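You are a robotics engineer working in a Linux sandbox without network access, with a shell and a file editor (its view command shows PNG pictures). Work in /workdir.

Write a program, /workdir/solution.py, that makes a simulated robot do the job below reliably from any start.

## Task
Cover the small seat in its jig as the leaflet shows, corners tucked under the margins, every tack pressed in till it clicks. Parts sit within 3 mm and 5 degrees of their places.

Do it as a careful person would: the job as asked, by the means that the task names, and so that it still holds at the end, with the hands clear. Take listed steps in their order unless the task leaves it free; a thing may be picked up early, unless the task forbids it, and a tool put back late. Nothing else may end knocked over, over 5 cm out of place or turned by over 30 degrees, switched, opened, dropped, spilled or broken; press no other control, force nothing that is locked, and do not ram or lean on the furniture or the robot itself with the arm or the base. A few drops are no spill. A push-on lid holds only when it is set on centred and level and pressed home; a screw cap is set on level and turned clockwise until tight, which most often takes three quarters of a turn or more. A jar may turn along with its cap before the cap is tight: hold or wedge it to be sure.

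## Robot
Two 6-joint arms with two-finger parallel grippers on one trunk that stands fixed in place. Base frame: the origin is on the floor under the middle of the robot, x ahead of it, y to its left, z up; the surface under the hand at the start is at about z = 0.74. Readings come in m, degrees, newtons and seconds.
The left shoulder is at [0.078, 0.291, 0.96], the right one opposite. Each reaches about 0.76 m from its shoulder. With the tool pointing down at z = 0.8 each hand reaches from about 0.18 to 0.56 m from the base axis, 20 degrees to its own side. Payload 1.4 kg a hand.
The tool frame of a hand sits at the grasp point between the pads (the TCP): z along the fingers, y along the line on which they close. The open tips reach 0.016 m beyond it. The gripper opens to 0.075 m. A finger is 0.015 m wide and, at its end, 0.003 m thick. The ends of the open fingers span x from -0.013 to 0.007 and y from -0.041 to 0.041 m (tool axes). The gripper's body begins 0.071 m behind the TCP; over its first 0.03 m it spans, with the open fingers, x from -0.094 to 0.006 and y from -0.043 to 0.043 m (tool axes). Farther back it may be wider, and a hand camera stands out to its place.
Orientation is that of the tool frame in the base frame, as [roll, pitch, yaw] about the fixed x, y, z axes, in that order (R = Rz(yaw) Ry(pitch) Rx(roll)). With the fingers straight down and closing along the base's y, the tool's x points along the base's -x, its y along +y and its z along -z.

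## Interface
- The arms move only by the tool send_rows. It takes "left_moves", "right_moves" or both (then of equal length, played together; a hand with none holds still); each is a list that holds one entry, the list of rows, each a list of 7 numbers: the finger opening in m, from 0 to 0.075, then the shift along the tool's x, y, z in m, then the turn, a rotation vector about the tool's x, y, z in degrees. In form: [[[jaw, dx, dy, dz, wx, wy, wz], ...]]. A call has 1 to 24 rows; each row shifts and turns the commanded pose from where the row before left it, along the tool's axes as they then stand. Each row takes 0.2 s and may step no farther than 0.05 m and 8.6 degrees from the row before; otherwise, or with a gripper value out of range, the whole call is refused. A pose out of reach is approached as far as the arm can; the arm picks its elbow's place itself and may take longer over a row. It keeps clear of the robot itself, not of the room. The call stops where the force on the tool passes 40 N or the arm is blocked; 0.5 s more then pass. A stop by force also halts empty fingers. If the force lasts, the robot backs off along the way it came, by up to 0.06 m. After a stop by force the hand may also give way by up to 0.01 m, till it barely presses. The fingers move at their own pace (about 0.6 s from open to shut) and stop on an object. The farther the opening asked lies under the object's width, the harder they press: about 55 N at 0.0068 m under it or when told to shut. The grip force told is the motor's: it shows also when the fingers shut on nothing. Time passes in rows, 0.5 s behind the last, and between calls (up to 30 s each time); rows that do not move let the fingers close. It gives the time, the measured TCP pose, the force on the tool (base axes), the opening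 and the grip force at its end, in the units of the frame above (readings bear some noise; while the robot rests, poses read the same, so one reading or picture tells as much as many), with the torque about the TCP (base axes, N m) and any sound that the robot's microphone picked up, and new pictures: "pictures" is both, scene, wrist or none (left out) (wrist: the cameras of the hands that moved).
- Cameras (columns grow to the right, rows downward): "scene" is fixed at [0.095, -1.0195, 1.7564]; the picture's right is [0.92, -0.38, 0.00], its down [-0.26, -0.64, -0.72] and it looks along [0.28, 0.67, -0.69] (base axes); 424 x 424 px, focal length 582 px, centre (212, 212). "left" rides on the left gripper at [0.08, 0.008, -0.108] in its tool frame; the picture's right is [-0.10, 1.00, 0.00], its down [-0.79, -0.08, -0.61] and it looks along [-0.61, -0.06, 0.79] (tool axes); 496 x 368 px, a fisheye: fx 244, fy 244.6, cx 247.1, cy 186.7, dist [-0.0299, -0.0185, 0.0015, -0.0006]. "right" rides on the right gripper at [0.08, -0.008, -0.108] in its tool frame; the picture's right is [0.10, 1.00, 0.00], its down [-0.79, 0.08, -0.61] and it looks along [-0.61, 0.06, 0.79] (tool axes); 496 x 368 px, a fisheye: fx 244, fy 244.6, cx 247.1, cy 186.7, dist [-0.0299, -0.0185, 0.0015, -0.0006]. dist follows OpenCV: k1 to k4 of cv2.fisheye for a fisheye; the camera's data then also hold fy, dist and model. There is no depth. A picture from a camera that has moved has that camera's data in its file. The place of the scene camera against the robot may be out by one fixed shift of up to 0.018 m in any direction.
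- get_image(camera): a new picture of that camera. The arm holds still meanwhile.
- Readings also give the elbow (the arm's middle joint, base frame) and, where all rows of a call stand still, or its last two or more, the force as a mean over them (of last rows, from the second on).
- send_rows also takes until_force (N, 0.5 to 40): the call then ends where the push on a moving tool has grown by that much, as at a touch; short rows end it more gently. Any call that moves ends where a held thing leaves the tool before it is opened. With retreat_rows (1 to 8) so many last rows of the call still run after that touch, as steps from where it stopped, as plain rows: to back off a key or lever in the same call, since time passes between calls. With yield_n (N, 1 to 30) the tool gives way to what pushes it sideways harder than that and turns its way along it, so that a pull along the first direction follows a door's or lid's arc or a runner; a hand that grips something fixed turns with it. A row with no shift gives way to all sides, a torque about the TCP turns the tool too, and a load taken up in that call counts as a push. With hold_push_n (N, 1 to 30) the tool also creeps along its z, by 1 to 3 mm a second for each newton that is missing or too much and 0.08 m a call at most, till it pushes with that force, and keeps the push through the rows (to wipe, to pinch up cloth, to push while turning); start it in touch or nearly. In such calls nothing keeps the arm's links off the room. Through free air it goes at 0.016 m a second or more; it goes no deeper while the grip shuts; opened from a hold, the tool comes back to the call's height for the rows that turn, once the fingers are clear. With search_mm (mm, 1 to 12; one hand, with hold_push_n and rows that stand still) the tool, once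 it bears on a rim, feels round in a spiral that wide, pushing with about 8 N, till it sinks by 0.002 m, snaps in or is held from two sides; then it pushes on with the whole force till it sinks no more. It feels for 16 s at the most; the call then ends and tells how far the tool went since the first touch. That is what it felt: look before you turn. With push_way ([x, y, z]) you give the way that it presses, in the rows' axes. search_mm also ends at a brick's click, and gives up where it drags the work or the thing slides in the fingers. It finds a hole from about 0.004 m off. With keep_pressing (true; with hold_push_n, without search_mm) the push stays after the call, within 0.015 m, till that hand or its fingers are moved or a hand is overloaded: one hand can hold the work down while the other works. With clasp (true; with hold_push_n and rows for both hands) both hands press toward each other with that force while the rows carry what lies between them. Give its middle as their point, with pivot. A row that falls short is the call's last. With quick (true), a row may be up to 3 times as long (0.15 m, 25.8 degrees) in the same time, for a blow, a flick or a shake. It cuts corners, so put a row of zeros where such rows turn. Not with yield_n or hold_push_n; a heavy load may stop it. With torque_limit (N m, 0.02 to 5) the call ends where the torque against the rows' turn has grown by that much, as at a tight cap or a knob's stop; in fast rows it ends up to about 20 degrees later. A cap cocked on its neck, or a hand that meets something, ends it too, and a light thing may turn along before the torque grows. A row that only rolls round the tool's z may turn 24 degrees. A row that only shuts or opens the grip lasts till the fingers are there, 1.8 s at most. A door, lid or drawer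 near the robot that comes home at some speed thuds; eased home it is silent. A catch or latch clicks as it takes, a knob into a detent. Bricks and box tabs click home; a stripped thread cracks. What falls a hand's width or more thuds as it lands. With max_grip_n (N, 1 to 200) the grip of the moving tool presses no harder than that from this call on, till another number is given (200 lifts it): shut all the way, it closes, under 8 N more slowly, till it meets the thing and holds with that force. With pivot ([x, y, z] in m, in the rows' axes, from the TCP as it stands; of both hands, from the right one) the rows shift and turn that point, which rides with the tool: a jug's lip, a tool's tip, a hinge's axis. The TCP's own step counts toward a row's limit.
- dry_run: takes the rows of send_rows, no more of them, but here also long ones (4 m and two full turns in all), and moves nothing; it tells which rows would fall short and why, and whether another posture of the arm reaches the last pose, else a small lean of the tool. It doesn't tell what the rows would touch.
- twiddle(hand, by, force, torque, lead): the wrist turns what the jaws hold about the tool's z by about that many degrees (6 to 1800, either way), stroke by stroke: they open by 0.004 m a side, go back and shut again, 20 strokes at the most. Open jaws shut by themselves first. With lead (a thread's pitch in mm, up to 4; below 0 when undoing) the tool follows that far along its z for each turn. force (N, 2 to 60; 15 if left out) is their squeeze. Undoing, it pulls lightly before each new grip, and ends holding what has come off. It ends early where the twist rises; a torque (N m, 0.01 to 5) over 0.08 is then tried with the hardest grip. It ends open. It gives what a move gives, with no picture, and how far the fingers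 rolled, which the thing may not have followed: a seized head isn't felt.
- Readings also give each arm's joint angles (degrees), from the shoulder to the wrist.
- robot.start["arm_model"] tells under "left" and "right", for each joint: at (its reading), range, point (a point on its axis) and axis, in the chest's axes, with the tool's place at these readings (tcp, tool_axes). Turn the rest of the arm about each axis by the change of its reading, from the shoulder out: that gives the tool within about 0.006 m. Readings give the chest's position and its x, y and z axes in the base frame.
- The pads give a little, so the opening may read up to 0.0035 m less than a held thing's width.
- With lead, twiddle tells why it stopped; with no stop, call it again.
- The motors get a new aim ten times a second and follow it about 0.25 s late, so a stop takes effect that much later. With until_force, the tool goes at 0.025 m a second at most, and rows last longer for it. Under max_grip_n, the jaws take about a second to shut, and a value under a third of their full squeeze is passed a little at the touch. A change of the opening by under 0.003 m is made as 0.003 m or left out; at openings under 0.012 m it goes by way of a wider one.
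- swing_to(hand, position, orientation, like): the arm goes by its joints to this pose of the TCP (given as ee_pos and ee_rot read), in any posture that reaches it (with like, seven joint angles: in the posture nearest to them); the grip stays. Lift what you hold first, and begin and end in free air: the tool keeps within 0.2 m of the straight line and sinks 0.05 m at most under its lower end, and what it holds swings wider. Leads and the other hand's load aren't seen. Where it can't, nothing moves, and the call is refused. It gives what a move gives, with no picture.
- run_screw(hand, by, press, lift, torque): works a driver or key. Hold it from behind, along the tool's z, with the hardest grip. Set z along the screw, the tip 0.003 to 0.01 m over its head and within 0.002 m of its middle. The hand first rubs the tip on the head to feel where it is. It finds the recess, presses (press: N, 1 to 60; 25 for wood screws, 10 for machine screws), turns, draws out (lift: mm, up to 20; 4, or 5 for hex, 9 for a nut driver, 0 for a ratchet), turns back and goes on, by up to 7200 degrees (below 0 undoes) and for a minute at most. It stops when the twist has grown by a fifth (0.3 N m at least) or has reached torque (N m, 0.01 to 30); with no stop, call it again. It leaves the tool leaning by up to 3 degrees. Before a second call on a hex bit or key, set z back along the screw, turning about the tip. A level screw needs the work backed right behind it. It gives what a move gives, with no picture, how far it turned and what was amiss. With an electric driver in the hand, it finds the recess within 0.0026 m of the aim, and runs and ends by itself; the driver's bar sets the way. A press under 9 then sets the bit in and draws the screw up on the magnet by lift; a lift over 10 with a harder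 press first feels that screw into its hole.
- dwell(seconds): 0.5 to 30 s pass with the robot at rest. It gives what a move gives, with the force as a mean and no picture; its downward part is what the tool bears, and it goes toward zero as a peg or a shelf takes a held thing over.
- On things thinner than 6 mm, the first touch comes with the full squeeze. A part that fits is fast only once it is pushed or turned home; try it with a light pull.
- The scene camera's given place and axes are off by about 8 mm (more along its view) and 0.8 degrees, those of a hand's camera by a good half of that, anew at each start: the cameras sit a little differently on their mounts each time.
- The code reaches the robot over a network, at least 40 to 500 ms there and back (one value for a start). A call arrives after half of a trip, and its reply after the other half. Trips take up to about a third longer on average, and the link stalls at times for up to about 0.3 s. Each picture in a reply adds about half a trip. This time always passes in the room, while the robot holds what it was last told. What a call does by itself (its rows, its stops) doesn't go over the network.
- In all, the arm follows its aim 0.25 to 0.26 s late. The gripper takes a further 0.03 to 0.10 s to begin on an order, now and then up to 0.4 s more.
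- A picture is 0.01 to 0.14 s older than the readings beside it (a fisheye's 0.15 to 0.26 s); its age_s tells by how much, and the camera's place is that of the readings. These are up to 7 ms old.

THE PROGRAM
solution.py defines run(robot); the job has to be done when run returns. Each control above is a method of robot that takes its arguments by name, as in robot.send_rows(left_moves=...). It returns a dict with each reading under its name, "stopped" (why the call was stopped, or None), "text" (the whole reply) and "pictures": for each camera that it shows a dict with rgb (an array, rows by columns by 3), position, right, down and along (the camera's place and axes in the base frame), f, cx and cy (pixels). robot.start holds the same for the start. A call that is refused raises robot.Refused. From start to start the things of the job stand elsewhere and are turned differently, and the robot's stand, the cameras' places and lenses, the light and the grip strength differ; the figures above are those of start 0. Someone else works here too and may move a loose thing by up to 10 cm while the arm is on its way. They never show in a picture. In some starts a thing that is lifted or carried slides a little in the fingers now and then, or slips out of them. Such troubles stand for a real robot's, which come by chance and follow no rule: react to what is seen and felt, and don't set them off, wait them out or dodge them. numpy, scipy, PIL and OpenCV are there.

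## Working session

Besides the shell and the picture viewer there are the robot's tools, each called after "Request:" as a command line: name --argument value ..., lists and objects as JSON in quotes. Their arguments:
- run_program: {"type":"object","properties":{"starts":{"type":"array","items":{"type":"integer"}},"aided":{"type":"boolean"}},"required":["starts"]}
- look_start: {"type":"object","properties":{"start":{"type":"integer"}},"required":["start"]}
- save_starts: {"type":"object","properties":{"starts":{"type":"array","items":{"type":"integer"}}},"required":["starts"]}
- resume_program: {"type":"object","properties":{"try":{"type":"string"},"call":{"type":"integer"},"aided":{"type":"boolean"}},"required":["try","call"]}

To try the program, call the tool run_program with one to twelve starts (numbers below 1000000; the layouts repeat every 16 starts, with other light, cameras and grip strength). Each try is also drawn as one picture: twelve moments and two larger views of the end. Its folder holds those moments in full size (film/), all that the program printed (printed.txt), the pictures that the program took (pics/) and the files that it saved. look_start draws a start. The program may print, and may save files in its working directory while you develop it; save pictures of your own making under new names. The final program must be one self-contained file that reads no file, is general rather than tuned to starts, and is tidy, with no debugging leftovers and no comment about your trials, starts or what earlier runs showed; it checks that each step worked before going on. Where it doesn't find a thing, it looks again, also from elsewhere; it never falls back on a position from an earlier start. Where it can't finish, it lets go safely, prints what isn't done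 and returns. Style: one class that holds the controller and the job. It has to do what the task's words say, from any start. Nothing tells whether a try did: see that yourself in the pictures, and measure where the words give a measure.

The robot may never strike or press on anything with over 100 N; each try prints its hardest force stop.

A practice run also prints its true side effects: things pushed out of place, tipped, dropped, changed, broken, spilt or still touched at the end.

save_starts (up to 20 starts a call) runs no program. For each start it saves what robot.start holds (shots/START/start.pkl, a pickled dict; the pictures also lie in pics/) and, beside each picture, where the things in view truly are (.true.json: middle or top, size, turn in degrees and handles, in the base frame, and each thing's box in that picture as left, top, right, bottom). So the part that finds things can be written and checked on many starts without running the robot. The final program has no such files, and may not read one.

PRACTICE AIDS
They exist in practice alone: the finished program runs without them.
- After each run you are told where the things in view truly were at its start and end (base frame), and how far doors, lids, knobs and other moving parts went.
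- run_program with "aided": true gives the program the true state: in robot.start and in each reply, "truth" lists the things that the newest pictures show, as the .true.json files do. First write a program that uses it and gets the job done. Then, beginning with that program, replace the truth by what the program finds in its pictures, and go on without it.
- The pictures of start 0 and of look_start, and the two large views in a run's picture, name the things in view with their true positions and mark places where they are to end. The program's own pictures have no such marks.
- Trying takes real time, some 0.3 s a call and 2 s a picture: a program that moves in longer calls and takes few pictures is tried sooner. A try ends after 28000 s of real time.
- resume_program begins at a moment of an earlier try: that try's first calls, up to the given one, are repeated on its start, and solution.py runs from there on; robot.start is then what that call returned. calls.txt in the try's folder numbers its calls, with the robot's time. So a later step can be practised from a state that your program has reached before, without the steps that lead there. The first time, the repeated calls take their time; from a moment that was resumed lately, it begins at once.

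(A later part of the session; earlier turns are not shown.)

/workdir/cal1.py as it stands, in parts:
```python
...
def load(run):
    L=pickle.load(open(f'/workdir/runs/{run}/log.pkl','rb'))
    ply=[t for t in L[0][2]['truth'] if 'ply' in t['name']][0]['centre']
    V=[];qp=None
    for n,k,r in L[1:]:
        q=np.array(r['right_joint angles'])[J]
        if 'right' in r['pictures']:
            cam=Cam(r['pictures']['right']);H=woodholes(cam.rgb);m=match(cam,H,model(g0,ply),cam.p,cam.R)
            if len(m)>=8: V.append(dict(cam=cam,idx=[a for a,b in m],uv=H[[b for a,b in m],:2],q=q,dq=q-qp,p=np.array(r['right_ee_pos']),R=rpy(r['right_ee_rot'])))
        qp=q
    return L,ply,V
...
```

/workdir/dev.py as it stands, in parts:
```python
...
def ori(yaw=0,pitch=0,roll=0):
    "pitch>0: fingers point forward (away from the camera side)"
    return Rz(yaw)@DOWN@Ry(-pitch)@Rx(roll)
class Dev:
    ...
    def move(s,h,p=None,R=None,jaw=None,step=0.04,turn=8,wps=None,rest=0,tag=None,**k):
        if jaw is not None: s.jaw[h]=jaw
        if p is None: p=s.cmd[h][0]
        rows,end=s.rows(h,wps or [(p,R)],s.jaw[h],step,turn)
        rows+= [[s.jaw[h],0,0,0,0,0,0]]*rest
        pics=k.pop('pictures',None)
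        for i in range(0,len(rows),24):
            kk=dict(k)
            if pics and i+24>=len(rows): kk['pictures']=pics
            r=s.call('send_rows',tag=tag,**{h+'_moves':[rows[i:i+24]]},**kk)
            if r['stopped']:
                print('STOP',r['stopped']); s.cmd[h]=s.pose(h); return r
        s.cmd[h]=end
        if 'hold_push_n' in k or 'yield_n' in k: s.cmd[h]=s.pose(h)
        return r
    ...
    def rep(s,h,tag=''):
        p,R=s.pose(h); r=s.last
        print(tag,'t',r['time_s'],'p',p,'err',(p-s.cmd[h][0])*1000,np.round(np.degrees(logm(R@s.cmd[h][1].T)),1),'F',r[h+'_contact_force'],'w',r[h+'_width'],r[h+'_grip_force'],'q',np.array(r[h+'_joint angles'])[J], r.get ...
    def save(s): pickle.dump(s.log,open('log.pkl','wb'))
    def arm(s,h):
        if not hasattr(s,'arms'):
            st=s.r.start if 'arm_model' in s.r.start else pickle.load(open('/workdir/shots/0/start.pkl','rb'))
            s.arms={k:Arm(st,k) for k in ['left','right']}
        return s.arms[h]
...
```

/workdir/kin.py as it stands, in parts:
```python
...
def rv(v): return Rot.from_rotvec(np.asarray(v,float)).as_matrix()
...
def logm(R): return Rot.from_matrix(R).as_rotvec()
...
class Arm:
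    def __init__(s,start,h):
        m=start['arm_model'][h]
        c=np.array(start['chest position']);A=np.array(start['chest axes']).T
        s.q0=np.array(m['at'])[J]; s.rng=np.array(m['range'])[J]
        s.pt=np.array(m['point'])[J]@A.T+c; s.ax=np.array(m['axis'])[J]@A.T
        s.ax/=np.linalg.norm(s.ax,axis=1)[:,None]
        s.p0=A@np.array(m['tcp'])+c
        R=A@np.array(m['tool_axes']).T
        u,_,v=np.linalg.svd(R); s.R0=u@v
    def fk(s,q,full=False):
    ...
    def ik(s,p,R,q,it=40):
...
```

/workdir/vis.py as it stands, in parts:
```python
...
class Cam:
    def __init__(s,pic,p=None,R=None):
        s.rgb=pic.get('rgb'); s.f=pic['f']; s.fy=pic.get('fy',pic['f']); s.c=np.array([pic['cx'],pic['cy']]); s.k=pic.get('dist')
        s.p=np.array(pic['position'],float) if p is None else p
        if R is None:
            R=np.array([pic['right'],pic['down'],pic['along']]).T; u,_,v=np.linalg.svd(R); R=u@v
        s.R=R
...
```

```bash
cd /workdir; cat > cal2.py <<'E'
import sys; sys.path.insert(0,'/workdir')
from vis import *
from cal1 import model
from scipy.optimize import least_squares
np.set_printoptions(precision=2,suppress=True,linewidth=200)
def grav(a,q):
    p,R,P,Z=a.fk(q,True)
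    pts=[((P[1]+P[2])/2,1.3,2),((P[2]+P[3])/2,1.0,3),(P[3],0.4,4),(P[4],0.4,5),(P[5]+R[:,2]*0.03,0.7,6)]
    t=np.zeros(6)
    for c,m,n in pts:
        for j in range(n): t[j]+=Z[j]@np.cross(c-P[j],[0,0,-9.81*m])
    return t
for run in sys.argv[1:]:
    ply,V,x,st=pickle.load(open(f'/workdir/v/cal_{run}.pkl','rb'))
    a=Arm(st,'right'); Y=x[12:].reshape(-1,6)
    for v,y in zip(V,Y):
        v['pt']=v['cam'].p+y[:3]; v['Rt']=rv(y[3:])@v['cam'].R; v['g']=grav(a,v['q'])
        p,R,P,Z=a.fk(v['q'],True); v['P']=P; v['Z']=Z; v['Rtool']=R
    def design(v,parts):
        P,Z=v['P'],v['Z']; cp=v['cam'].p; R=v['Rtool']
        Jq=np.vstack([np.cross(Z,cp-P).T,Z.T])*np.pi/180
        cols=[]
        if 'off' in parts: cols.append(Jq)
        if 'cam' in parts: cols.append(np.block([[R/1000,np.zeros((3,3))],[np.zeros((3,3)),R*np.pi/180]]))
        if 'base' in parts: cols.append(np.vstack([np.eye(3)/1000,np.zeros((3,3))]))
        if 'tilt' in parts: cols.append(np.vstack([np.cross(np.eye(3)[:2],cp-P[0]).T,np.eye(3)[:,:2]])*np.pi/180)
        if 'grav' in parts: cols.append((Jq*v['g'])[:,1:5])
        if 'back' in parts: cols.append(Jq*np.clip(v['dq']/1.0,-1,1))
        if 'gsign' in parts: cols.append((Jq*np.tanh(v['g']/0.05))[:,3:])
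        if 'scale' in parts: cols.append(Jq*(v['q']-[0,30,90,60,90,0])/100)
        if 'sin' in parts: cols+= [Jq*np.sin(np.radians(v['q'])),Jq*np.cos(np.radians(v['q']))]
        if 'sin2' in parts: cols+= [Jq*np.sin(2*np.radians(v['q'])),Jq*np.cos(2*np.radians(v['q']))]
        if 'len' in parts:
            cols.append(np.vstack([np.array([(P[2]-P[1])/0.264,(P[3]-P[2])/0.25]).T/1000,np.zeros((3,2))]))
        return np.hstack(cols)
    for parts in ['off cam','off cam base','off cam base tilt','off cam base grav','off cam base back','off cam base gsign','off cam base scale','off cam base len','off cam base back grav','off cam base back grav gsign','off cam base back grav gsign scale tilt len']:
        A=[];b=[]
        for v in V:
            c=v['cam']; # measure at a point 0.15 ahead
            lever=c.R[:,2]*0.15
            W=np.block([[np.eye(3),np.cross(np.eye(3),lever).T],[np.zeros((3,3)),np.eye(3)*0.1]])*1000
            e=np.r_[v['pt']-c.p,logm(v['Rt']@c.R.T)]
            # second-order fix for the big roll offset
            A.append(W@design(v,parts.split())); b.append(W@e)
        A=np.vstack(A);b=np.concatenate(b)
        s=np.linalg.solve(A.T@A+0.01*np.eye(A.shape[1]),A.T@b); r=(b-A@s).reshape(-1,6)
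        print(run,parts,'| rms mm',r[:,:3].std(0),'deg',r[:,3:].std(0)/100*57.3); print('    ',s)
E
python3 cal2.py 005_start0 005_start7
```

```text
005_start0 off cam | rms mm [1.   1.02 0.65] deg [0.29 0.24 0.18]
     [ 0.92 -0.03  0.24  0.06  0.75 -5.94 -2.71 -1.81  0.23 -0.25  0.46  1.47]
005_start0 off cam base | rms mm [0.74 0.78 0.7 ] deg [0.26 0.22 0.18]
     [ 0.34 -0.24  0.68 -0.08  0.76 -5.91 -2.55 -3.42 -0.54 -0.33  0.4   0.89  2.64  3.82 -0.22]
005_start0 off cam base tilt | rms mm [0.65 0.73 0.37] deg [0.18 0.19 0.17]
     [ 0.39  1.17  0.59 -0.02  1.01 -5.73 -2.72 -3.6  -1.41 -0.26  0.44  0.72  3.47  3.88 -2.17  0.04 -1.51]
005_start0 off cam base grav | rms mm [0.47 0.72 0.62] deg [0.23 0.15 0.18]
     [ 0.26 -1.23  0.97  0.28  0.74 -6.04 -2.68 -3.35 -1.3  -0.34  0.45  0.93  3.44  4.18 -4.22  0.07 -0.1   0.66 -1.26]
005_start0 off cam base back | rms mm [0.59 0.64 0.69] deg [0.26 0.21 0.13]
     [ 0.37 -0.22  0.42  0.15  0.76 -5.78 -2.65 -3.47 -0.92 -0.32  0.38  0.8   2.26  3.47 -1.49 -0.1   0.02 -0.02 -0.08 -0.05 -0.04]
005_start0 off cam base gsign | rms mm [0.5  0.77 0.67] deg [0.24 0.18 0.18]
     [ 0.28 -0.13  0.44 -0.14  0.73 -5.81 -2.65 -3.8  -0.68 -0.31  0.39  0.72  2.06  4.38 -0.77  0.23 -0.17 -0.  ]
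005_start0 off cam base scale | rms mm [0.49 0.72 0.61] deg [0.23 0.17 0.17]
     [ 0.26 -0.6   0.36  0.52  0.74 -6.01 -2.68 -3.34 -2.17 -0.34  0.46  0.92  3.33  4.09 -5.42 -0.14  0.55 -0.29 -0.88  1.16 -0.04]
005_start0 off cam base len | rms mm [0.58 0.76 0.64] deg [0.27 0.22 0.18]
     [ 0.3  -0.32  0.37  0.24  0.74 -5.96 -2.65 -3.42 -1.71 -0.31  0.43  0.89  4.65  3.61 -4.33  0.83 -2.61]
005_start0 off cam base back grav | rms mm [0.44 0.59 0.63] deg [0.22 0.16 0.13]
     [ 0.3  -1.1   0.83  0.34  0.76 -5.88 -2.78 -3.5  -2.1  -0.34  0.44  0.82  3.09  3.84 -4.92  0.06 -0.09  0.48 -1.47 -0.09 -0.   -0.01 -0.01 -0.09 -0.05]
005_start0 off cam base back grav gsign | rms mm [0.37 0.57 0.64] deg [0.22 0.16 0.13]
     [ 0.32 -1.03  0.7   0.28  0.74 -5.82 -2.8  -3.58 -2.11 -0.32  0.44  0.79  3.    3.71 -4.69  0.06 -0.06  0.1  -2.5  -0.09  0.   -0.   -0.04 -0.08 -0.07  0.16  0.14  0.  ]
005_start0 off cam base back grav gsign scale tilt len | rms mm [0.38 0.51 0.28] deg [0.1  0.12 0.12]
     [ 0.37  0.86  0.67 -0.05  0.98 -5.6  -2.84 -3.78  0.52 -0.22  0.41  0.58  3.61  3.73 -2.01 -0.04 -1.86  0.05 -0.02  0.67  0.96 -0.1  -0.01 -0.01 -0.03 -0.06 -0.05  0.14  0.14  0.    0.    0.02 -0.04
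  0.19  0.31  0.01  0.09  0.5 ]
005_start7 off cam | rms mm [1.32 1.57 0.98] deg [0.23 0.22 0.16]
     [ 0.53  0.61 -0.79  0.99  0.58  0.67  2.78 -0.48 -1.01 -0.03  0.31 -0.72]
005_start7 off cam base | rms mm [0.62 0.76 0.73] deg [0.17 0.23 0.16]
     [ 0.13 -0.3   0.89  0.59  0.65 -0.16  3.37  0.46 -3.66 -0.04  0.1  -0.26  7.19  1.51 -1.1 ]
005_start7 off cam base tilt | rms mm [0.59 0.73 0.53] deg [0.17 0.2  0.14]
     [ 0.21  0.36  0.83  0.62  0.86  0.04  3.16  0.32 -4.01  0.03  0.15 -0.41  7.38  1.46 -1.76  0.24 -0.7 ]
005_start7 off cam base grav | rms mm [0.33 0.7  0.61] deg [0.16 0.17 0.15]
     [ 0.17 -1.14  0.36  0.94  0.67 -0.17  3.35  0.57 -2.31 -0.09  0.11 -0.21  7.41  1.25 -2.64  0.07  0.04  0.93  0.14]
005_start7 off cam base back | rms mm [0.54 0.46 0.67] deg [0.16 0.22 0.12]
     [ 0.16 -0.16  0.5   0.83  0.65 -0.1   3.35  0.49 -4.47 -0.04  0.11 -0.29  6.25  1.4  -2.73 -0.13  0.01  0.01 -0.04 -0.   -0.01]
005_start7 off cam base gsign | rms mm [0.45 0.77 0.67] deg [0.18 0.2  0.16]
     [ 0.15 -0.19  0.59  0.66  0.63 -0.05  3.34  0.28 -3.51 -0.05  0.12 -0.35  6.47  1.52 -1.62  0.17 -0.11 -0.  ]
005_start7 off cam base scale | rms mm [0.37 0.66 0.61] deg [0.17 0.19 0.15]
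     [ 0.1  -0.44  0.06  1.55  0.66 -0.26  3.27  0.82 -4.06 -0.08  0.13 -0.13  6.47  1.43 -5.99 -0.56  0.19 -0.52 -1.66  0.25 -0.01]
005_start7 off cam base len | rms mm [0.46 0.69 0.66] deg [0.17 0.22 0.16]
     [ 0.14 -0.29  0.42  0.98  0.63 -0.26  3.22  0.63 -4.82 -0.05  0.14 -0.16  9.04  1.04 -5.6   0.9  -3.11]
005_start7 off cam base back grav | rms mm [0.32 0.43 0.59] deg [0.16 0.16 0.11]
     [ 0.15 -0.79 -0.01  0.79  0.65 -0.06  3.32  0.42 -3.15 -0.08  0.12 -0.33  6.45  1.4  -2.33  0.06  0.1   0.78  0.   -0.12 -0.04 -0.    0.01 -0.03 -0.04]
005_start7 off cam base back grav gsign | rms mm [0.31 0.42 0.59] deg [0.16 0.16 0.12]
     [ 0.15 -0.77 -0.02  0.78  0.65 -0.06  3.33  0.42 -3.18 -0.07  0.12 -0.33  6.44  1.4  -2.31  0.06  0.1   0.7  -0.7  -0.12 -0.04  0.    0.01 -0.03 -0.04  0.03  0.09  0.  ]
005_start7 off cam base back grav gsign scale tilt len | rms mm [0.28 0.35 0.29] deg [0.1  0.13 0.09]
     [ 0.25  0.91 -0.91  0.76  0.92  0.09  3.19  0.42 -2.25  0.02  0.11 -0.42  7.5   1.31  0.82  0.23 -0.9  -0.    0.21  1.02  0.58 -0.12 -0.01  0.    0.02 -0.03 -0.05  0.04  0.1   0.    0.07  1.5   0.88
  0.41 -0.01  0.01 -2.56 -0.62]
```

```bash
cd /workdir; cat > reach.py <<'E'
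from dev import *
st=pickle.load(open('/workdir/shots/0/start.pkl','rb'))
a=Arm(st,'right')
for z in [0.765,0.81,0.84,0.87]:
  for yaw in [0,45,90,110]:
    row=[]
    for pitch in [-45,-30,-15,0,10,20,30,35,40,50]:
        ok=[]
        for r in np.arange(0.14,0.8,0.01):
            q,e=a.ik(np.array([0.06+r,-0.3,z]),ori(yaw,pitch),[0,40,70,50,90,yaw],it=30)
            if e<1e-3 and (q>a.rng[:,0]+2).all() and (q<a.rng[:,1]-2).all() and q[2]>8: ok.append(r)
        row.append(f'{pitch}:{min(ok):.2f}-{max(ok):.2f}' if ok else f'{pitch}:none')
    print(z,yaw,' '.join(row))
E
python3 reach.py
python3 - <<'E'
from PIL import Image
R='/workdir/runs/004_start0/pics/'
W=Image.new('RGB',(1600,1200))
def put(f,box,xy,s):
    im=Image.open(R+f).crop(box); W.paste(im.point(lambda v:255*(v/255)**0.75).resize((im.width*s,im.height*s),Image.BICUBIC),xy)
put('006_right.png',(220,130,380,200),(0,0),10)
put('010_right.png',(280,0,480,125),(0,700),4)
put('010_right.png',(130,40,330,270),(800,700),2)
put('018_left.png',(240,180,330,240),(1200,700),4)
put('018_left.png',(360,100,420,145),(1200,940),6)
W.save('/workdir/v/a.png')
E
```

```text
0.765 0 -45:0.14-0.27 -30:0.14-0.35 -15:0.14-0.42 0:0.14-0.49 10:0.14-0.53 20:0.15-0.57 30:0.19-0.61 35:0.22-0.63 40:0.24-0.65 50:0.27-0.69
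0.765 45 -45:0.14-0.32 -30:0.14-0.39 -15:0.14-0.45 0:0.14-0.50 10:0.14-0.53 20:0.14-0.56 30:0.16-0.59 35:0.17-0.60 40:0.18-0.62 50:0.19-0.64
0.765 90 -45:0.14-0.49 -30:0.14-0.51 -15:0.14-0.28 0:none 10:0.14-0.52 20:0.14-0.53 30:0.14-0.52 35:0.15-0.52 40:0.20-0.52 50:0.32-0.50
0.765 110 -45:0.14-0.36 -30:0.14-0.20 -15:none 0:none 10:none 20:none 30:none 35:none 40:none 50:none
0.81 0 -45:0.14-0.25 -30:0.14-0.33 -15:0.14-0.41 0:0.14-0.48 10:0.14-0.52 20:0.14-0.56 30:0.16-0.61 35:0.19-0.63 40:0.22-0.65 50:0.27-0.69
0.81 45 -45:0.14-0.30 -30:0.14-0.37 -15:0.14-0.44 0:0.14-0.49 10:0.14-0.52 20:0.14-0.55 30:0.14-0.58 35:0.14-0.60 40:0.14-0.61 50:0.14-0.64
0.81 90 -45:0.14-0.48 -30:0.14-0.50 -15:0.14-0.28 0:none 10:0.14-0.51 20:0.14-0.52 30:0.14-0.52 35:0.15-0.51 40:0.20-0.51 50:0.32-0.49
0.81 110 -45:0.14-0.36 -30:0.14-0.20 -15:none 0:none 10:none 20:none 30:none 35:none 40:none 50:none
0.84 0 -45:0.14-0.23 -30:0.14-0.31 -15:0.14-0.39 0:0.14-0.47 10:0.14-0.52 20:0.14-0.56 30:0.14-0.60 35:0.14-0.62 40:0.16-0.64 50:0.25-0.68
0.84 45 -45:0.14-0.28 -30:0.14-0.36 -15:0.14-0.43 0:0.14-0.48 10:0.14-0.52 20:0.14-0.55 30:0.14-0.58 35:0.14-0.59 40:0.14-0.61 50:0.14-0.64
0.84 90 -45:0.14-0.48 -30:0.14-0.50 -15:0.14-0.28 0:none 10:0.14-0.50 20:0.14-0.51 30:0.14-0.51 35:0.15-0.50 40:0.20-0.50 50:0.32-0.48
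0.84 110 -45:0.14-0.36 -30:0.14-0.20 -15:none 0:none 10:none 20:none 30:none 35:none 40:none 50:none
0.87 0 -45:0.14-0.20 -30:0.14-0.28 -15:0.14-0.38 0:0.14-0.46 10:0.14-0.51 20:0.14-0.55 30:0.14-0.59 35:0.14-0.62 40:0.14-0.64 50:0.16-0.68
0.87 45 -45:0.14-0.25 -30:0.14-0.33 -15:0.14-0.41 0:0.14-0.47 10:0.14-0.51 20:0.14-0.54 30:0.14-0.57 35:0.14-0.58 40:0.14-0.60 50:0.14-0.63
0.87 90 -45:0.14-0.47 -30:0.14-0.49 -15:0.14-0.28 0:none 10:0.14-0.49 20:0.14-0.50 30:0.14-0.49 35:0.15-0.49 40:0.20-0.48 50:0.32-0.46
0.87 110 -45:0.14-0.36 -30:0.14-0.20 -15:none 0:none 10:none 20:none 30:none 35:none 40:none 50:none
```

View /workdir/v/a.png

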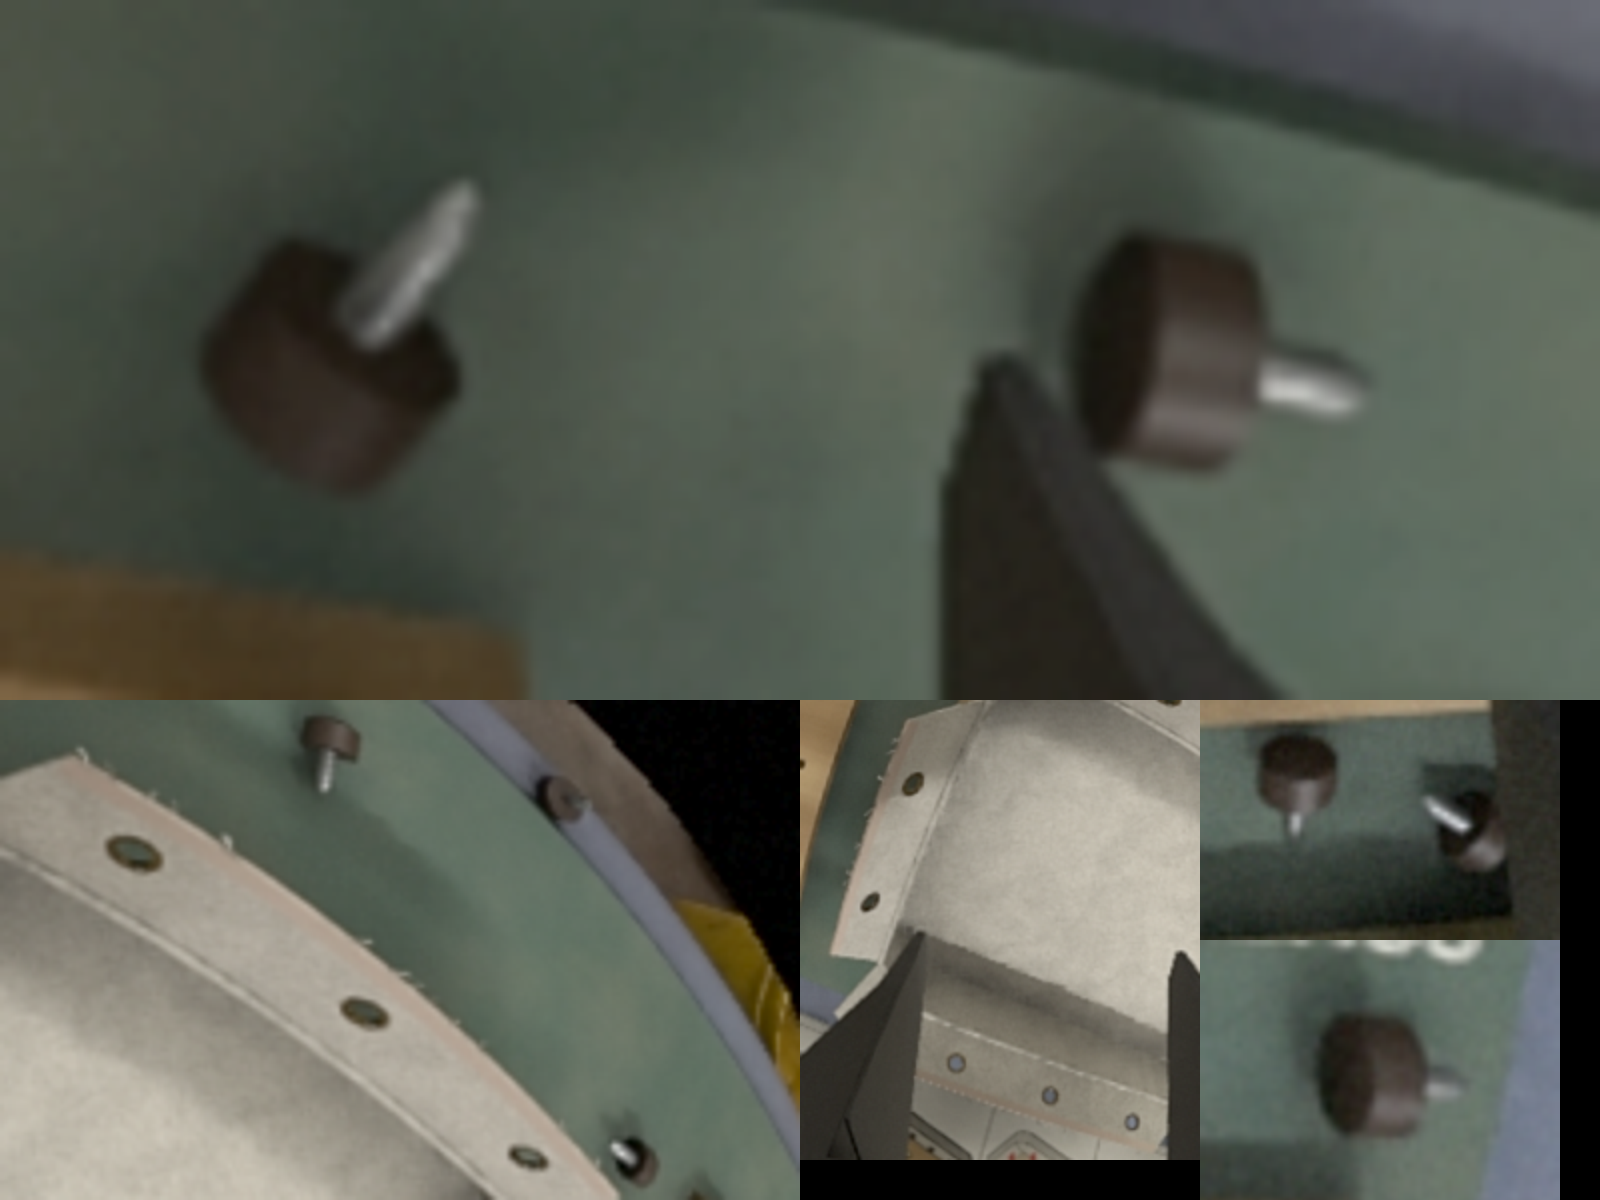

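```bash
cd /workdir; cat > core.py <<'E'
from types import SimpleNamespace as Bag

import cv2
import numpy as np
from scipy.linalg import solve_triangular
from scipy.spatial.transform import Rotation

SIDES = ('left', 'right')
JOINTS = [0, 1, 3, 4, 5, 6]
UP = np.array([0., 0., 1.])
TIP = 0.016

# The jig's frame: origin on the mat under the middle of the seat, x away from the robot, z up.
RACK_HOLES = np.array([(-0.145, s * 0.305 + k * 0.045, 0.015) for s in (1, -1) for k in range(-2, 3)])
PLY_HOLES = np.array([(s * 0.076, k * 0.06, 0.) for s in (1, -1) for k in (-1, 0, 1)]
                     + [(s * 0.03, k * 0.101, 0.) for s in (1, -1) for k in (1, -1)])

# An arm's errors: joint zeros, camera shift and turn, base shift and tilt, sag, link lengths, play, lens.
ZERO, SHIFT, TURN, BASE, TILT, SAG, LINK, PLAY, LENS = (
    slice(a, b) for a, b in zip((0, 6, 9, 12, 15, 17, 21, 23, 26), (6, 9, 12, 15, 17, 21, 23, 26, 29)))
ARM_PRIOR = np.r_[np.zeros(17), np.radians([0.03, 0.1, 0.8, 0.8]), 0, 0, np.radians([0.11, 0.04, 0.04]), 0, 0.5, 0.5]
ARM_SPREAD = np.r_[np.radians([2, 1, 1, 1.2, 1.2, 4]), [0.003] * 3, np.radians([0.4] * 3), [0.015] * 3,
                   np.radians([1, 1]), np.radians([0.08, 0.12, 0.4, 1]), 0.001, 0.001, np.radians([0.05] * 3),
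                   0.002, 0.4, 0.4]
SLACK = np.radians([0.06, 0.04, 0.05, 0.1, 0.08, 0.08])


def unit(v):
    v = np.asarray(v, float)
    return v / np.linalg.norm(v, axis=-1, keepdims=True)


def skew(v):
    return np.array([[0, -v[2], v[1]], [v[2], 0, -v[0]], [-v[1], v[0], 0]])


def turn(v):
    """The rotation matrix of a rotation vector."""
    return cv2.Rodrigues(np.asarray(v, float))[0]


def rotvec(rot):
    return Rotation.from_matrix(rot).as_rotvec()


def squared(rot):
    u, _, v = np.linalg.svd(rot)
    return u @ v


def about_z(degrees):
    return turn(UP * np.radians(degrees))


def wrap(degrees):
    return (degrees + 180) % 360 - 180


def bearing(v):
    return np.degrees(np.arctan2(v[1], v[0]))


def attitude(yaw=0., pitch=0., roll=0.):
    """A tool that faces along yaw, its fingers swung forward by pitch and to the right by roll."""
    return (about_z(yaw) @ turn([-np.radians(roll), 0, 0]) @ turn([0, -np.radians(pitch), 0])
            @ np.diag([-1., 1., -1.]))


def forward(arm, q):
    """Tool place and axes, joint points and joint axes at the joint angles q (radians)."""
    rot, shift, points, axes = np.eye(3), np.zeros(3), [], []
    for point, axis, angle in zip(arm.points, arm.axes, q - arm.q0):
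        points.append(rot @ point + shift)
        axes.append(rot @ axis)
        rot = rot @ turn(axis * angle)
        shift = points[-1] - rot @ point
    return rot @ arm.tcp + shift, rot @ arm.tool, np.array(points), np.array(axes)


def inverse(arm, pos, rot, q):
    """Joint angles near q for a tool pose, or None."""
    last = np.inf
    for _ in range(40):
        p, r, points, axes = forward(arm, q)
        miss = np.r_[pos - p, 0.2 * rotvec(rot @ r.T)]
        size = np.linalg.norm(miss)
        if size < 2e-5:
            return q
        if abs(last - size) < 1e-5:
            break
        last = size
        jac = np.vstack([np.cross(axes, p - points).T, 0.2 * axes.T])
        step = np.linalg.solve(jac.T @ jac + 1e-6 * np.eye(6), jac.T @ miss)
        q = np.clip(q + step * min(1, 0.5 / np.abs(step).max()), arm.low, arm.high)
    return None


def weight_torques(rot, points, axes):
    """About what the arm's own weight puts on joints two to five."""
    masses = [((points[1] + points[2]) / 2, 1.3), ((points[2] + points[3]) / 2, 1.0), (points[3], 0.4),
              (points[4], 0.4), (points[5] + 0.03 * rot[:, 2], 0.7)]
    torques = []
    for j in range(1, 5):
        lever = sum(mass * (place - points[j]) for place, mass in masses[j - 1:])
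        torques.append(9.81 * (axes[j, 1] * lever[0] - axes[j, 0] * lever[1]))
    return np.array(torques)


def to_pixels(lens, points):
    """Pixels of points that are given in the camera's axes."""
    r = np.hypot(points[..., 0], points[..., 1]) + 1e-12
    angle = np.arctan2(r, points[..., 2])
    if lens.dist is None:
        bent = np.tan(np.minimum(angle, 1.5))
    else:
        bent = angle * np.polyval(np.r_[lens.dist[::-1], 1], np.minimum(angle, 1.6) ** 2)
    return points[..., :2] * (bent / r)[..., None] * lens.focal + lens.centre


def to_rays(lens, pixels):
    m = (np.asarray(pixels, float) - lens.centre) / lens.focal
    bent = np.linalg.norm(m, axis=-1) + 1e-12
    angle = np.arctan(bent)
    if lens.dist is not None:
        for _ in range(8):
            angle = bent / np.polyval(np.r_[lens.dist[::-1], 1], angle ** 2)
    return np.concatenate([m * (np.sin(angle) / bent)[..., None], np.cos(angle)[..., None]], -1)


def project(view, points):
    return to_pixels(view.lens, (np.asarray(points, float) - view.pos) @ view.rot)


def on_level(view, pixels, z):
    rays = to_rays(view.lens, pixels) @ view.rot.T
    return view.pos + rays * ((z - view.pos[2]) / np.minimum(rays[..., 2], -1e-6))[..., None]


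def sample(image, pixels):
    flat = np.asarray(pixels, np.float32).reshape(-1, 2)
    grid = np.resize(flat, (-(-len(flat) // 1024), 1024, 2))
    values = cv2.remap(image, grid, None, cv2.INTER_LINEAR)
    return values.reshape(-1, *image.shape[2:])[:len(flat)].reshape(*np.shape(pixels)[:-1], *image.shape[2:])


def wood_holes(rgb):
    """Middles of the small dark spots that have wood all round."""
    red = rgb[..., 0]
    ground = cv2.blur(cv2.morphologyEx(rgb, cv2.MORPH_CLOSE, cv2.getStructuringElement(cv2.MORPH_ELLIPSE, (17, 17))),
                      (5, 5))
    woody = (ground[..., 0] > 1.1 * ground[..., 1]) & (ground[..., 1] > 1.15 * ground[..., 2]) & (ground[..., 0] > 40)
    count, labels, boxes, _ = cv2.connectedComponentsWithStats(((red < 0.7 * ground[..., 0]) & woody).astype(np.uint8))
    found = []
    for i in range(1, count):
        x, y, w, h, area = boxes[i]
        if area < 3 or max(w, h) > 18 or min(x, y, red.shape[1] - x - w, red.shape[0] - y - h) < 4:
            continue
        window = np.s_[y - 3:y + h + 3, x - 3:x + w + 3]
        spot = (labels[window] == i).astype(np.uint8)
        inner = cv2.dilate(spot, np.ones((3, 3)))
        ring = rgb[window][cv2.dilate(spot, np.ones((5, 5))) > inner]
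        level = np.median(ring[:, 0])
        wood = (ring[:, 0] > 1.08 * ring[:, 1]) & (ring[:, 1] > 1.12 * ring[:, 2])
        weight = np.clip(0.92 - red[window] / level, 0, 0.45) * inner
        if wood.mean() > 0.95 and ring[:, 0].min() > 0.7 * level and weight.sum() > 1:
            rows, columns = np.mgrid[window]
            found.append([(weight * columns).sum() / weight.sum(), (weight * rows).sum() / weight.sum()])
    return np.array(found).reshape(-1, 2)


def match_pattern(pattern, seen, turns, reach, tolerance):
    """Lay a flat pattern on seen points: (score, pairs, turn, shift) of the best fit."""
    best = (0, [], 0, np.zeros(2))
    middle = pattern.mean(0)
    for angle in turns if len(seen) else ():
        turned = (pattern - middle) @ about_z(angle)[:2, :2].T + middle
        offsets = seen[None] - turned[:, None]
        shifts = offsets.reshape(-1, 2)
        shifts = shifts[np.linalg.norm(shifts, axis=1) < reach]
        if not len(shifts):
            continue
        gaps = np.linalg.norm(offsets[None] - shifts[:, None, None], axis=-1)
        scores = np.clip(1 - (gaps.min(2) / tolerance) ** 2, 0, 1).sum(1) - 0.3 * np.linalg.norm(shifts, axis=1) / reach
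        k = scores.argmax()
        if scores[k] > best[0]:
            pairs = [(i, row.argmin()) for i, row in enumerate(gaps[k]) if row.min() < tolerance]
            best = (scores[k], pairs, angle, shifts[k])
    return best


class Trouble(Exception):
    """A step that didn't work."""


class SeatCoverer:
    def __init__(self, robot):
        self.robot = robot
        self.reply = robot.start
        self.arms = {side: self.make_arm(side, k) for k, side in enumerate(SIDES)}
        self.origin, self.heading = np.array([0.5, 0., 0.752]), np.eye(3)
        self.prior, self.spread = np.tile(ARM_PRIOR, 2), np.tile(ARM_SPREAD, 2)
        self.fit = self.prior.copy()
        self.covariance = np.diag(self.spread ** 2)
        self.sightings = []
        self.take(robot.start)
        for arm in self.arms.values():
            arm.aim = arm.now.pos, arm.now.rot

    # ---------------------------------------------------------------- the arms and their errors

    def make_arm(self, side, index):
        start = self.robot.start
        model, picture = start['arm_model'][side], start['pictures'][side]
        chest, axes = np.array(start['chest position']), np.array(start['chest axes']).T
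        limits = np.radians(model['range'])[JOINTS]
        arm = Bag(side=side, params=slice(index * len(ARM_PRIOR), (index + 1) * len(ARM_PRIOR)),
                  q0=np.radians(model['at'])[JOINTS], low=limits[:, 0] + 0.03, high=limits[:, 1] - 0.03,
                  points=np.array(model['point'])[JOINTS] @ axes.T + chest,
                  axes=unit(np.array(model['axis'])[JOINTS] @ axes.T), tcp=axes @ model['tcp'] + chest,
                  tool=squared(axes @ np.array(model['tool_axes']).T), now=None, slack=np.zeros(6), slack_at=None,
                  jaw=min(0.075, start[side + '_width']))
        arm.low[2] = np.radians(21)
        rot = Rotation.from_euler('xyz', start[side + '_ee_rot'], degrees=True).as_matrix()
        arm.camera_pos = rot.T @ (picture['position'] - np.array(start[side + '_ee_pos']))
        arm.camera_rot = rot.T @ squared(np.array([picture[k] for k in ('right', 'down', 'along')]).T)
        arm.lens = Bag(focal=np.array([picture['f'], picture['fy']]), centre=np.array([picture['cx'], picture['cy']]),
                       dist=np.array(picture['dist']))
        return arm

    def take(self, reply):
        """Keep the readings of a reply."""
        self.reply = reply
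        for side, arm in self.arms.items():
            q = np.radians(reply[side + '_joint angles'])[JOINTS]
            lag = np.zeros(6) if arm.now is None else np.clip(arm.now.lag + (q - arm.now.q) / np.radians(0.15), -1, 1)
            arm.now = Bag(q=q, lag=lag, pos=np.array(reply[side + '_ee_pos']),
                          rot=Rotation.from_euler('xyz', reply[side + '_ee_rot'], degrees=True).as_matrix())
            arm.width, arm.force = reply[side + '_width'], self.heading.T @ reply[side + '_contact_force']

    def true_tool(self, arm, reading, slack=0.):
        """Where the tool really is in the jig's frame at a reading, and how that depends on the arm's errors."""
        x = self.fit[arm.params]
        p0, r0, points, axes = forward(arm, reading.q)
        torques = weight_torques(r0, points, axes)
        errors = x[ZERO] + slack
        errors[1:5] += x[SAG] * torques
        errors[[0, 4, 5]] -= x[PLAY] * reading.lag[[0, 4, 5]]
        p1, r1, points, axes = forward(arm, reading.q + errors)
        links = unit(points[2:4] - points[1:3])
        frame = self.heading.T @ turn(np.r_[x[TILT], 0])
        foot = self.heading.T @ (points[0] - self.origin) + x[BASE]
        pos = foot + frame @ (p1 + reading.pos - p0 + x[LINK] @ links - points[0])
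        rot = frame @ r1 @ r0.T @ reading.rot
        points, axes = foot + (points - points[0]) @ frame.T, axes @ frame.T
        joints = np.vstack([np.cross(axes, pos - points).T, axes.T])
        jac = np.zeros((6, len(x)))
        jac[:, ZERO], jac[:, SAG] = joints, joints[:, 1:5] * torques
        jac[:, PLAY] = -joints[:, [0, 4, 5]] * reading.lag[[0, 4, 5]]
        jac[:3, BASE], jac[:3, LINK] = np.eye(3), frame @ links.T
        jac[:3, TILT], jac[3:, TILT] = np.cross(self.heading[:2], pos - foot).T, self.heading[:2].T
        return pos, rot, jac

    def slack_near(self, arm, q):
        """The joints' play as last seen; it counts only near that posture."""
        if arm.slack_at is None:
            return np.zeros(6)
        return arm.slack * np.exp(-np.sum((q - arm.slack_at) ** 2) / 0.3 ** 2)

    def tool(self, arm):
        return self.true_tool(arm, arm.now, self.slack_near(arm, arm.now.q))[:2]

    def posture(self, arm, pos, rot, near=None):
        """The reading at which the tool really has this pose, or None if it is out of reach."""
        want_pos, want_rot = self.origin + self.heading @ pos, self.heading @ rot
        if near is None:
            wrist = want_pos - 0.2 * want_rot[:, 2] - 0.044 * want_rot[:, 0] - arm.points[0]
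            swing = np.radians(bearing(wrist))
            roll = np.radians(wrap(bearing([want_rot[1, 1], -want_rot[0, 1]]) - bearing(wrist)))
            sign = np.sign(arm.axes[0, 2])
            q = np.clip([sign * swing, 0.6, 1.4, 0.9, 1.57, -sign * roll], arm.low, arm.high)
            near = Bag(q=q, lag=arm.now.lag)
            near.pos, near.rot = forward(arm, q)[:2]
        wide = Bag(**{**vars(arm), 'low': arm.low - 0.1, 'high': arm.high + 0.1})
        for _ in range(3):
            p, r, _ = self.true_tool(arm, near, self.slack_near(arm, near.q))
            goal_pos = near.pos + self.heading @ (pos - p)
            goal_rot = self.heading @ rot @ r.T @ self.heading.T @ near.rot
            q = inverse(wide, goal_pos, goal_rot, near.q)
            if q is None:
                return None
            near = Bag(q=q, lag=arm.now.lag, pos=goal_pos, rot=goal_rot)
        return near if np.all(q > arm.low) and np.all(q < arm.high) else None

    # ---------------------------------------------------------------- seeing

    def place_view(self, view, slack=0.):
        """Give a hand camera's picture its true place and lens; returns how the place depends on the errors."""
        arm = self.arms[view.side]
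        x = self.fit[arm.params]
        view.tool_pos, view.tool_rot, jac = self.true_tool(arm, view.reading, slack)
        lever = view.tool_rot @ (arm.camera_pos + x[SHIFT])
        view.pos, view.rot = view.tool_pos + lever, view.tool_rot @ turn(x[TURN]) @ arm.camera_rot
        view.lens = Bag(focal=arm.lens.focal * (1 + x[LENS][0]), centre=arm.lens.centre + x[LENS][1:],
                        dist=arm.lens.dist)
        jac[:3] -= skew(lever) @ jac[3:]
        jac[:3, SHIFT] = jac[3:, TURN] = view.tool_rot
        return jac

    def make_view(self, arm, picture):
        axes = squared(np.array([picture[k] for k in ('right', 'down', 'along')]).T)
        reading = Bag(**{**vars(arm.now), 'rot': axes @ arm.camera_rot.T})
        view = Bag(side=arm.side, reading=reading, rgb=picture['rgb'].astype(np.float32), width=arm.width, marks=[])
        self.place_view(view, self.slack_near(arm, reading.q))
        return view

    def new_part(self, pose, spread):
        """Add the unknown pose (x, y, z, turns about x, y, z) of a thing to the fit; returns where it is kept."""
        self.prior, self.spread, self.fit = np.r_[self.prior, pose], np.r_[self.spread, spread], np.r_[self.fit, pose]
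        self.covariance = np.pad(self.covariance, (0, 6))
        self.covariance[-6:, -6:] = np.diag(np.square(spread))
        return slice(len(self.fit) - 6, len(self.fit))

    def on_part(self, part, points):
        if part is None:
            return np.array(points, float)
        return self.fit[part][:3] + np.asarray(points, float) @ turn(self.fit[part][3:]).T

    def mark_model(self, view, marks):
        """Where marks (part, point) should show, how that depends on the fit, and on the joints' play."""
        arm = self.arms[view.side]
        place = self.place_view(view)
        points = np.array([self.on_part(mark[0], mark[1]) for mark in marks])
        pixels = project(view, points)
        slopes = np.stack([project(view, points + step) - pixels for step in 1e-6 * np.eye(3)], -1) / 1e-6
        jac = np.zeros((len(marks), 2, len(self.fit)))
        for row, slope, point, pixel, mark in zip(jac, slopes, points, pixels, marks):
            own = np.hstack([-slope, slope @ skew(point - view.pos)]) @ place
            own[:, LENS] = np.c_[pixel - view.lens.centre, np.eye(2)]
            row[:, arm.params] = own
            if mark[0] is not None:
                row[:, mark[0]] = np.hstack([slope, -slope @ skew(point - self.fit[mark[0]][:3])])
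        jac = jac.reshape(-1, len(self.fit))
        return pixels.ravel(), jac, jac[:, arm.params][:, ZERO] * SLACK

    def weigh(self, view):
        """Turn a picture's marks (part, point, pixel, blur) into their share of the normal equations."""
        pixels, jac, play = self.mark_model(view, view.marks)
        miss = np.concatenate([mark[2] for mark in view.marks]) - pixels
        noise = np.diag(np.repeat([mark[3] for mark in view.marks], 2) ** 2) + play @ play.T
        root = np.linalg.cholesky(noise)
        view.rows = solve_triangular(root, jac, lower=True)
        view.values = solve_triangular(root, miss + jac @ self.fit, lower=True)
        view.slack = SLACK * (play.T @ np.linalg.solve(noise, miss))

    def refit(self, views):
        for view in views:
            self.weigh(view)
        normal, right = np.diag(self.spread ** -2.), self.prior / self.spread ** 2
        for view in self.sightings:
            n = view.rows.shape[1]
            normal[:n, :n] += view.rows.T @ view.rows
            right[:n] += view.rows.T @ view.values
        self.covariance = np.linalg.inv(normal)
        self.fit = self.covariance @ right

    def learn(self, view, marks):
        """Refine the fit by the marks seen in a picture, leaving out those that don't agree with the rest."""
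        marks = list(marks)
        while marks:
            pixels, jac, play = self.mark_model(view, marks)
            miss = np.concatenate([mark[2] for mark in marks]) - pixels
            doubt = jac @ self.covariance @ jac.T
            noise = np.diag(np.repeat([mark[3] for mark in marks], 2) ** 2 + 1e-3 * np.diag(doubt)) + play @ play.T
            sureness = np.linalg.inv(doubt + 2 * noise)
            odd = np.abs(sureness @ miss / np.sqrt(np.diag(sureness))).reshape(-1, 2).max(1)
            if odd.max() < 4:
                break
            marks.pop(odd.argmax())
        arm = self.arms[view.side]
        if marks:
            view.marks = marks
            self.sightings.append(view)
            own = [other for other in self.sightings if other.side == view.side]
            for _ in range(3):
                self.refit(own if len(own) < 16 else [view])
            self.weigh(view)
            arm.slack, arm.slack_at = view.slack, view.reading.q
        self.place_view(view, self.slack_near(arm, view.reading.q))
        return len(marks)

    def hole_marks(self, view, holes, part, points, reach):
        """Pair the holes seen in a picture with the drilled holes of a part."""
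        places = self.on_part(part, points)
        seen = on_level(view, holes, places[:, 2].mean())[:, :2]
        turns = np.arange(-8, 9, 2) if reach > 0.01 else [0]
        _, pairs, _, _ = match_pattern(places[:, :2], seen, turns, reach, 0.004)
        return [(part, points[i], holes[k], 0.15) for i, k in pairs]

    # ---------------------------------------------------------------- moving

    def send(self, arm, rows, **options):
        """Play rows, 24 to a call; a picture comes with the last call only."""
        pictures = options.pop('pictures', 'none')
        for i in range(0, len(rows), 24):
            shown = pictures if i + 24 >= len(rows) else 'none'
            self.take(self.robot.send_rows(**{arm.side + '_moves': [rows[i:i + 24]]}, pictures=shown, **options))
            if self.reply['stopped']:
                break
        if self.reply['stopped'] or 'hold_push_n' in options or 'yield_n' in options:
            arm.aim = arm.now.pos, arm.now.rot
        return self.reply

    def rows_to(self, arm, pos, rot, step):
        """Rows that take the arm's aim straight to a pose as the readings give it."""
        here, axes = arm.aim
        twist = rotvec(axes.T @ rot)
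        count = int(max(np.linalg.norm(pos - here) / step, np.degrees(np.linalg.norm(twist)) / 8.4)) + 1
        rows = []
        for _ in range(count):
            rows.append([float(v) for v in (arm.jaw, *(axes.T @ (pos - here) / count), *np.degrees(twist / count))])
            axes = axes @ turn(twist / count)
        arm.aim = pos, rot
        return rows

    def move(self, arm, *poses, step=0.04, jaw=None, rest=0, **options):
        """Go through poses of the jig's frame in straight lines."""
        goals = [self.posture(arm, np.asarray(pos, float), rot) for pos, rot in poses]
        if any(goal is None for goal in goals):
            raise Trouble(f'a place is out of the {arm.side} arm\'s reach')
        arm.jaw = arm.jaw if jaw is None else jaw
        rows = [row for goal in goals for row in self.rows_to(arm, goal.pos, goal.rot, step)]
        return self.send(arm, rows + [[float(arm.jaw)] + [0.] * 6] * rest, **options)

    def nudge(self, arm, shift, spin=(0, 0, 0), step=0.01, rest=0, **options):
        """Shift and turn the aim by so much in the jig's frame."""
        pos, rot = arm.aim
        rows = self.rows_to(arm, pos + self.heading @ shift, turn(self.heading @ spin) @ rot, step)
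        return self.send(arm, rows + [[float(arm.jaw)] + [0.] * 6] * rest, **options)

    def settle(self, arm, pos, rot, within=0.0006, tries=4):
        """Take out what the soft joints left over."""
        for _ in range(tries):
            here, axes = self.tool(arm)
            if np.linalg.norm(pos - here) < within:
                break
            self.nudge(arm, 0.85 * (pos - here), 0.6 * rotvec(rot @ axes.T), rest=1)

    def grip(self, arm, jaw, force=None):
        arm.jaw = jaw
        options = {} if force is None else {'max_grip_n': force}
        self.send(arm, [[float(jaw)] + [0.] * 6] * (1 if force is None else 4), **options)
        return arm.width

    def picture(self, arm):
        self.send(arm, [[float(arm.jaw)] + [0.] * 6], pictures='wrist')
        return self.make_view(arm, self.reply['pictures'][arm.side])
E
cat > devx.py <<'E'
import sys, pickle, os, traceback
sys.path.insert(0,'/workdir')
from core import *
np.set_printoptions(precision=4,suppress=True,linewidth=200)
class Rec:
    "records calls"
    def __init__(s,robot):
        s.r=robot; s.start=robot.start; s.Refused=robot.Refused; s.log=[('start',{},robot.start)]; s.n=0; s.truth=robot.start.get('truth')
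    def __getattr__(s,name):
        def f(**k):
            r=getattr(s.r,name)(**k); s.n+=1; s.log.append((name,k,r))
            if 'truth' in r: s.truth=r['truth']
            return r
        return f
OUT=None
def say(*a):
    global OUT
    if OUT is None: OUT=open('out.txt','w')
    print(*a,file=OUT,flush=True)
class X(SeatCoverer):
    def tru(s,name):
        return [t for t in s.robot.truth if name in t['name']]
    def loc(s,c): return s.heading.T@(np.array(c)-s.origin)
    def rep(s,arm,tag=''):
        p,R=s.tool(arm); r=s.reply
        extra=[l for l in r['text'].split('\n') if not l.startswith(('left','right','chest','time_s'))]
        say(f'#{s.robot.n}',tag,'t',r['time_s'],'p',np.round(p*1000,1),'lag',np.round((arm.now.pos-arm.aim[0])*1000,1),'F',arm.force,'w',arm.width,r[arm.side+'_grip_force'],*extra)
    def flaps(s): say('   flaps',{t['name'].replace(' linen',''):t['now'] for t in s.tru('linen')})
    def save(s,name):
        d={k:v for k,v in vars(s).items() if k!='robot'}
        for v in s.sightings: v.rgb=None
        pickle.dump((d,s.robot.n),open(name+'.pkl','wb')); say('CHECKPOINT',name,s.robot.n)
    @classmethod
    def load(cls,robot,path):
        s=cls.__new__(cls); d,n=pickle.load(open(path,'rb')); vars(s).update(d); s.robot=robot; robot.n=n; return s
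    def snap(s,side): return s.robot.get_image(camera=side)
    def look(s,arm,reach=0.004):
        v=s.picture(arm); H=wood_holes(v.rgb); m=[]
        for k in (0,5): 
            mm=s.hole_marks(v,H,None,RACK_HOLES[k:k+5],reach)
            if len(mm)>=(4 if reach>0.01 else 1): m+=mm
        if s.ply is not None:
            mm=s.hole_marks(v,H,s.ply,PLY_HOLES,reach)
            if len(mm)>=(5 if reach>0.01 else 1): m+=mm
        p0=s.tool(arm)[0]; n=s.learn(v,m); say('   look',arm.side,len(H),len(m),n,'jump',np.round((s.tool(arm)[0]-p0)*1000,1))
        return v
    def joint_move(s,arm,pos,rot,**k):
        g=s.posture(arm,np.array(pos,float),rot)
        if g is None: raise Trouble('reach')
        rows=[]; n=int(np.abs(g.q-arm.now.q).max()/0.12)+1
        for t in np.arange(1,n+1)/n:
            p,R=forward(arm,arm.now.q+t*(g.q-arm.now.q))[:2]
            rows+=s.rows_to(arm,p,R,0.048)
        return s.send(arm,rows,**k)
    def survey(s):
        ply=s.tru('ply')[0]['centre']; s.origin=np.array([ply[0]-0.025,ply[1]+0.305,0.752])
        s.ply=s.new_part([0.025,-0.305,0.017,0,0,0],[0.0003,0.0003,0.0003,0.002,0.002,0.002])
        for side,sg in (('right',-1),('left',1)):
            a=s.arms[side]; a.jaw=0.02
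            for i,(x,y,z,yaw,pitch) in enumerate([(-0.12,0.3,0.17,0,0),(-0.08,0.3,0.11,0,0),(-0.12,0.26,0.10,60,10),(-0.12,0.3,0.10,-70,5),(-0.12,0.3,0.07,0,25),(-0.14,0.22,0.09,-20,-15),(-0.12,0.1,0.14,-60,15),(-0.12,0.3,0.14,0,0)]):
                try: s.joint_move(a,(x,sg*y,z),attitude(sg*yaw,pitch))
                except Trouble: say('skip',i); continue
                s.look(a,0.02 if i<4 else 0.008)
            x=s.fit[a.params]; sd=np.sqrt(np.diag(s.covariance))[a.params]
            say(side,np.degrees(x[ZERO]).round(2),(x[SHIFT]*1000).round(1),(sd[SHIFT]*1000).round(1),np.degrees(x[TURN]).round(2),(x[BASE]*1000).round(1),np.degrees(x[TILT]).round(2))
def main(robot,f):
    rec=Rec(robot)
    try: f(rec)
    except Exception: say(traceback.format_exc()); print('EXC')
    finally: pickle.dump(rec.log,open('log.pkl','wb'))
E
cat > t1.py <<'E'
from devx import *
st=pickle.load(open('/workdir/shots/0/start.pkl','rb'))
s=X(Bag(start=st))
for J in [(0.51,-0.08),(0.56,-0.03),(0.51,-0.03),(0.51,-0.13),(0.51,-0.18),(0.46,-0.03),(0.46,-0.08),(0.46,0.02)]:
    s.origin=np.array([*J,0.752]); out=[]
    for side,sg in (('left',1),('right',-1)):
      a=s.arms[side]
      for pitch in (15,20,25,30,35):
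        for roll in range(0,60,2):
            if all(s.posture(a,np.array(p),attitude(0,pitch,sg*roll)) for p in [(0,0,0.04),(0,0,0.1)]): break
        out.append(f'{side[0]}{pitch}:{roll}')
    print(J,*out)
E
time python3 t1.py
```

```text
(0.51, -0.08) l15:22 l20:16 l25:10 l30:4 l35:0 r15:0 r20:0 r25:0 r30:0 r35:0
(0.56, -0.03) l15:30 l20:22 l25:14 l30:6 l35:0 r15:18 r20:8 r25:0 r30:0 r35:0
(0.51, -0.03) l15:10 l20:4 l25:0 l30:0 l35:0 r15:0 r20:0 r25:0 r30:0 r35:0
(0.51, -0.13) l15:32 l20:26 l25:22 l30:16 l35:10 r15:0 r20:0 r25:0 r30:0 r35:0
(0.51, -0.18) l15:44 l20:38 l25:32 l30:28 l35:24 r15:0 r20:0 r25:0 r30:0 r35:0
(0.46, -0.03) l15:0 l20:0 l25:0 l30:0 l35:0 r15:0 r20:0 r25:0 r30:0 r35:0
(0.46, -0.08) l15:8 l20:2 l25:0 l30:0 l35:0 r15:0 r20:0 r25:0 r30:0 r35:0
(0.46, 0.02) l15:0 l20:0 l25:0 l30:0 l35:0 r15:0 r20:0 r25:0 r30:0 r35:0
real	0m2.494s
user	0m2.501s
sys	0m0.095s
```

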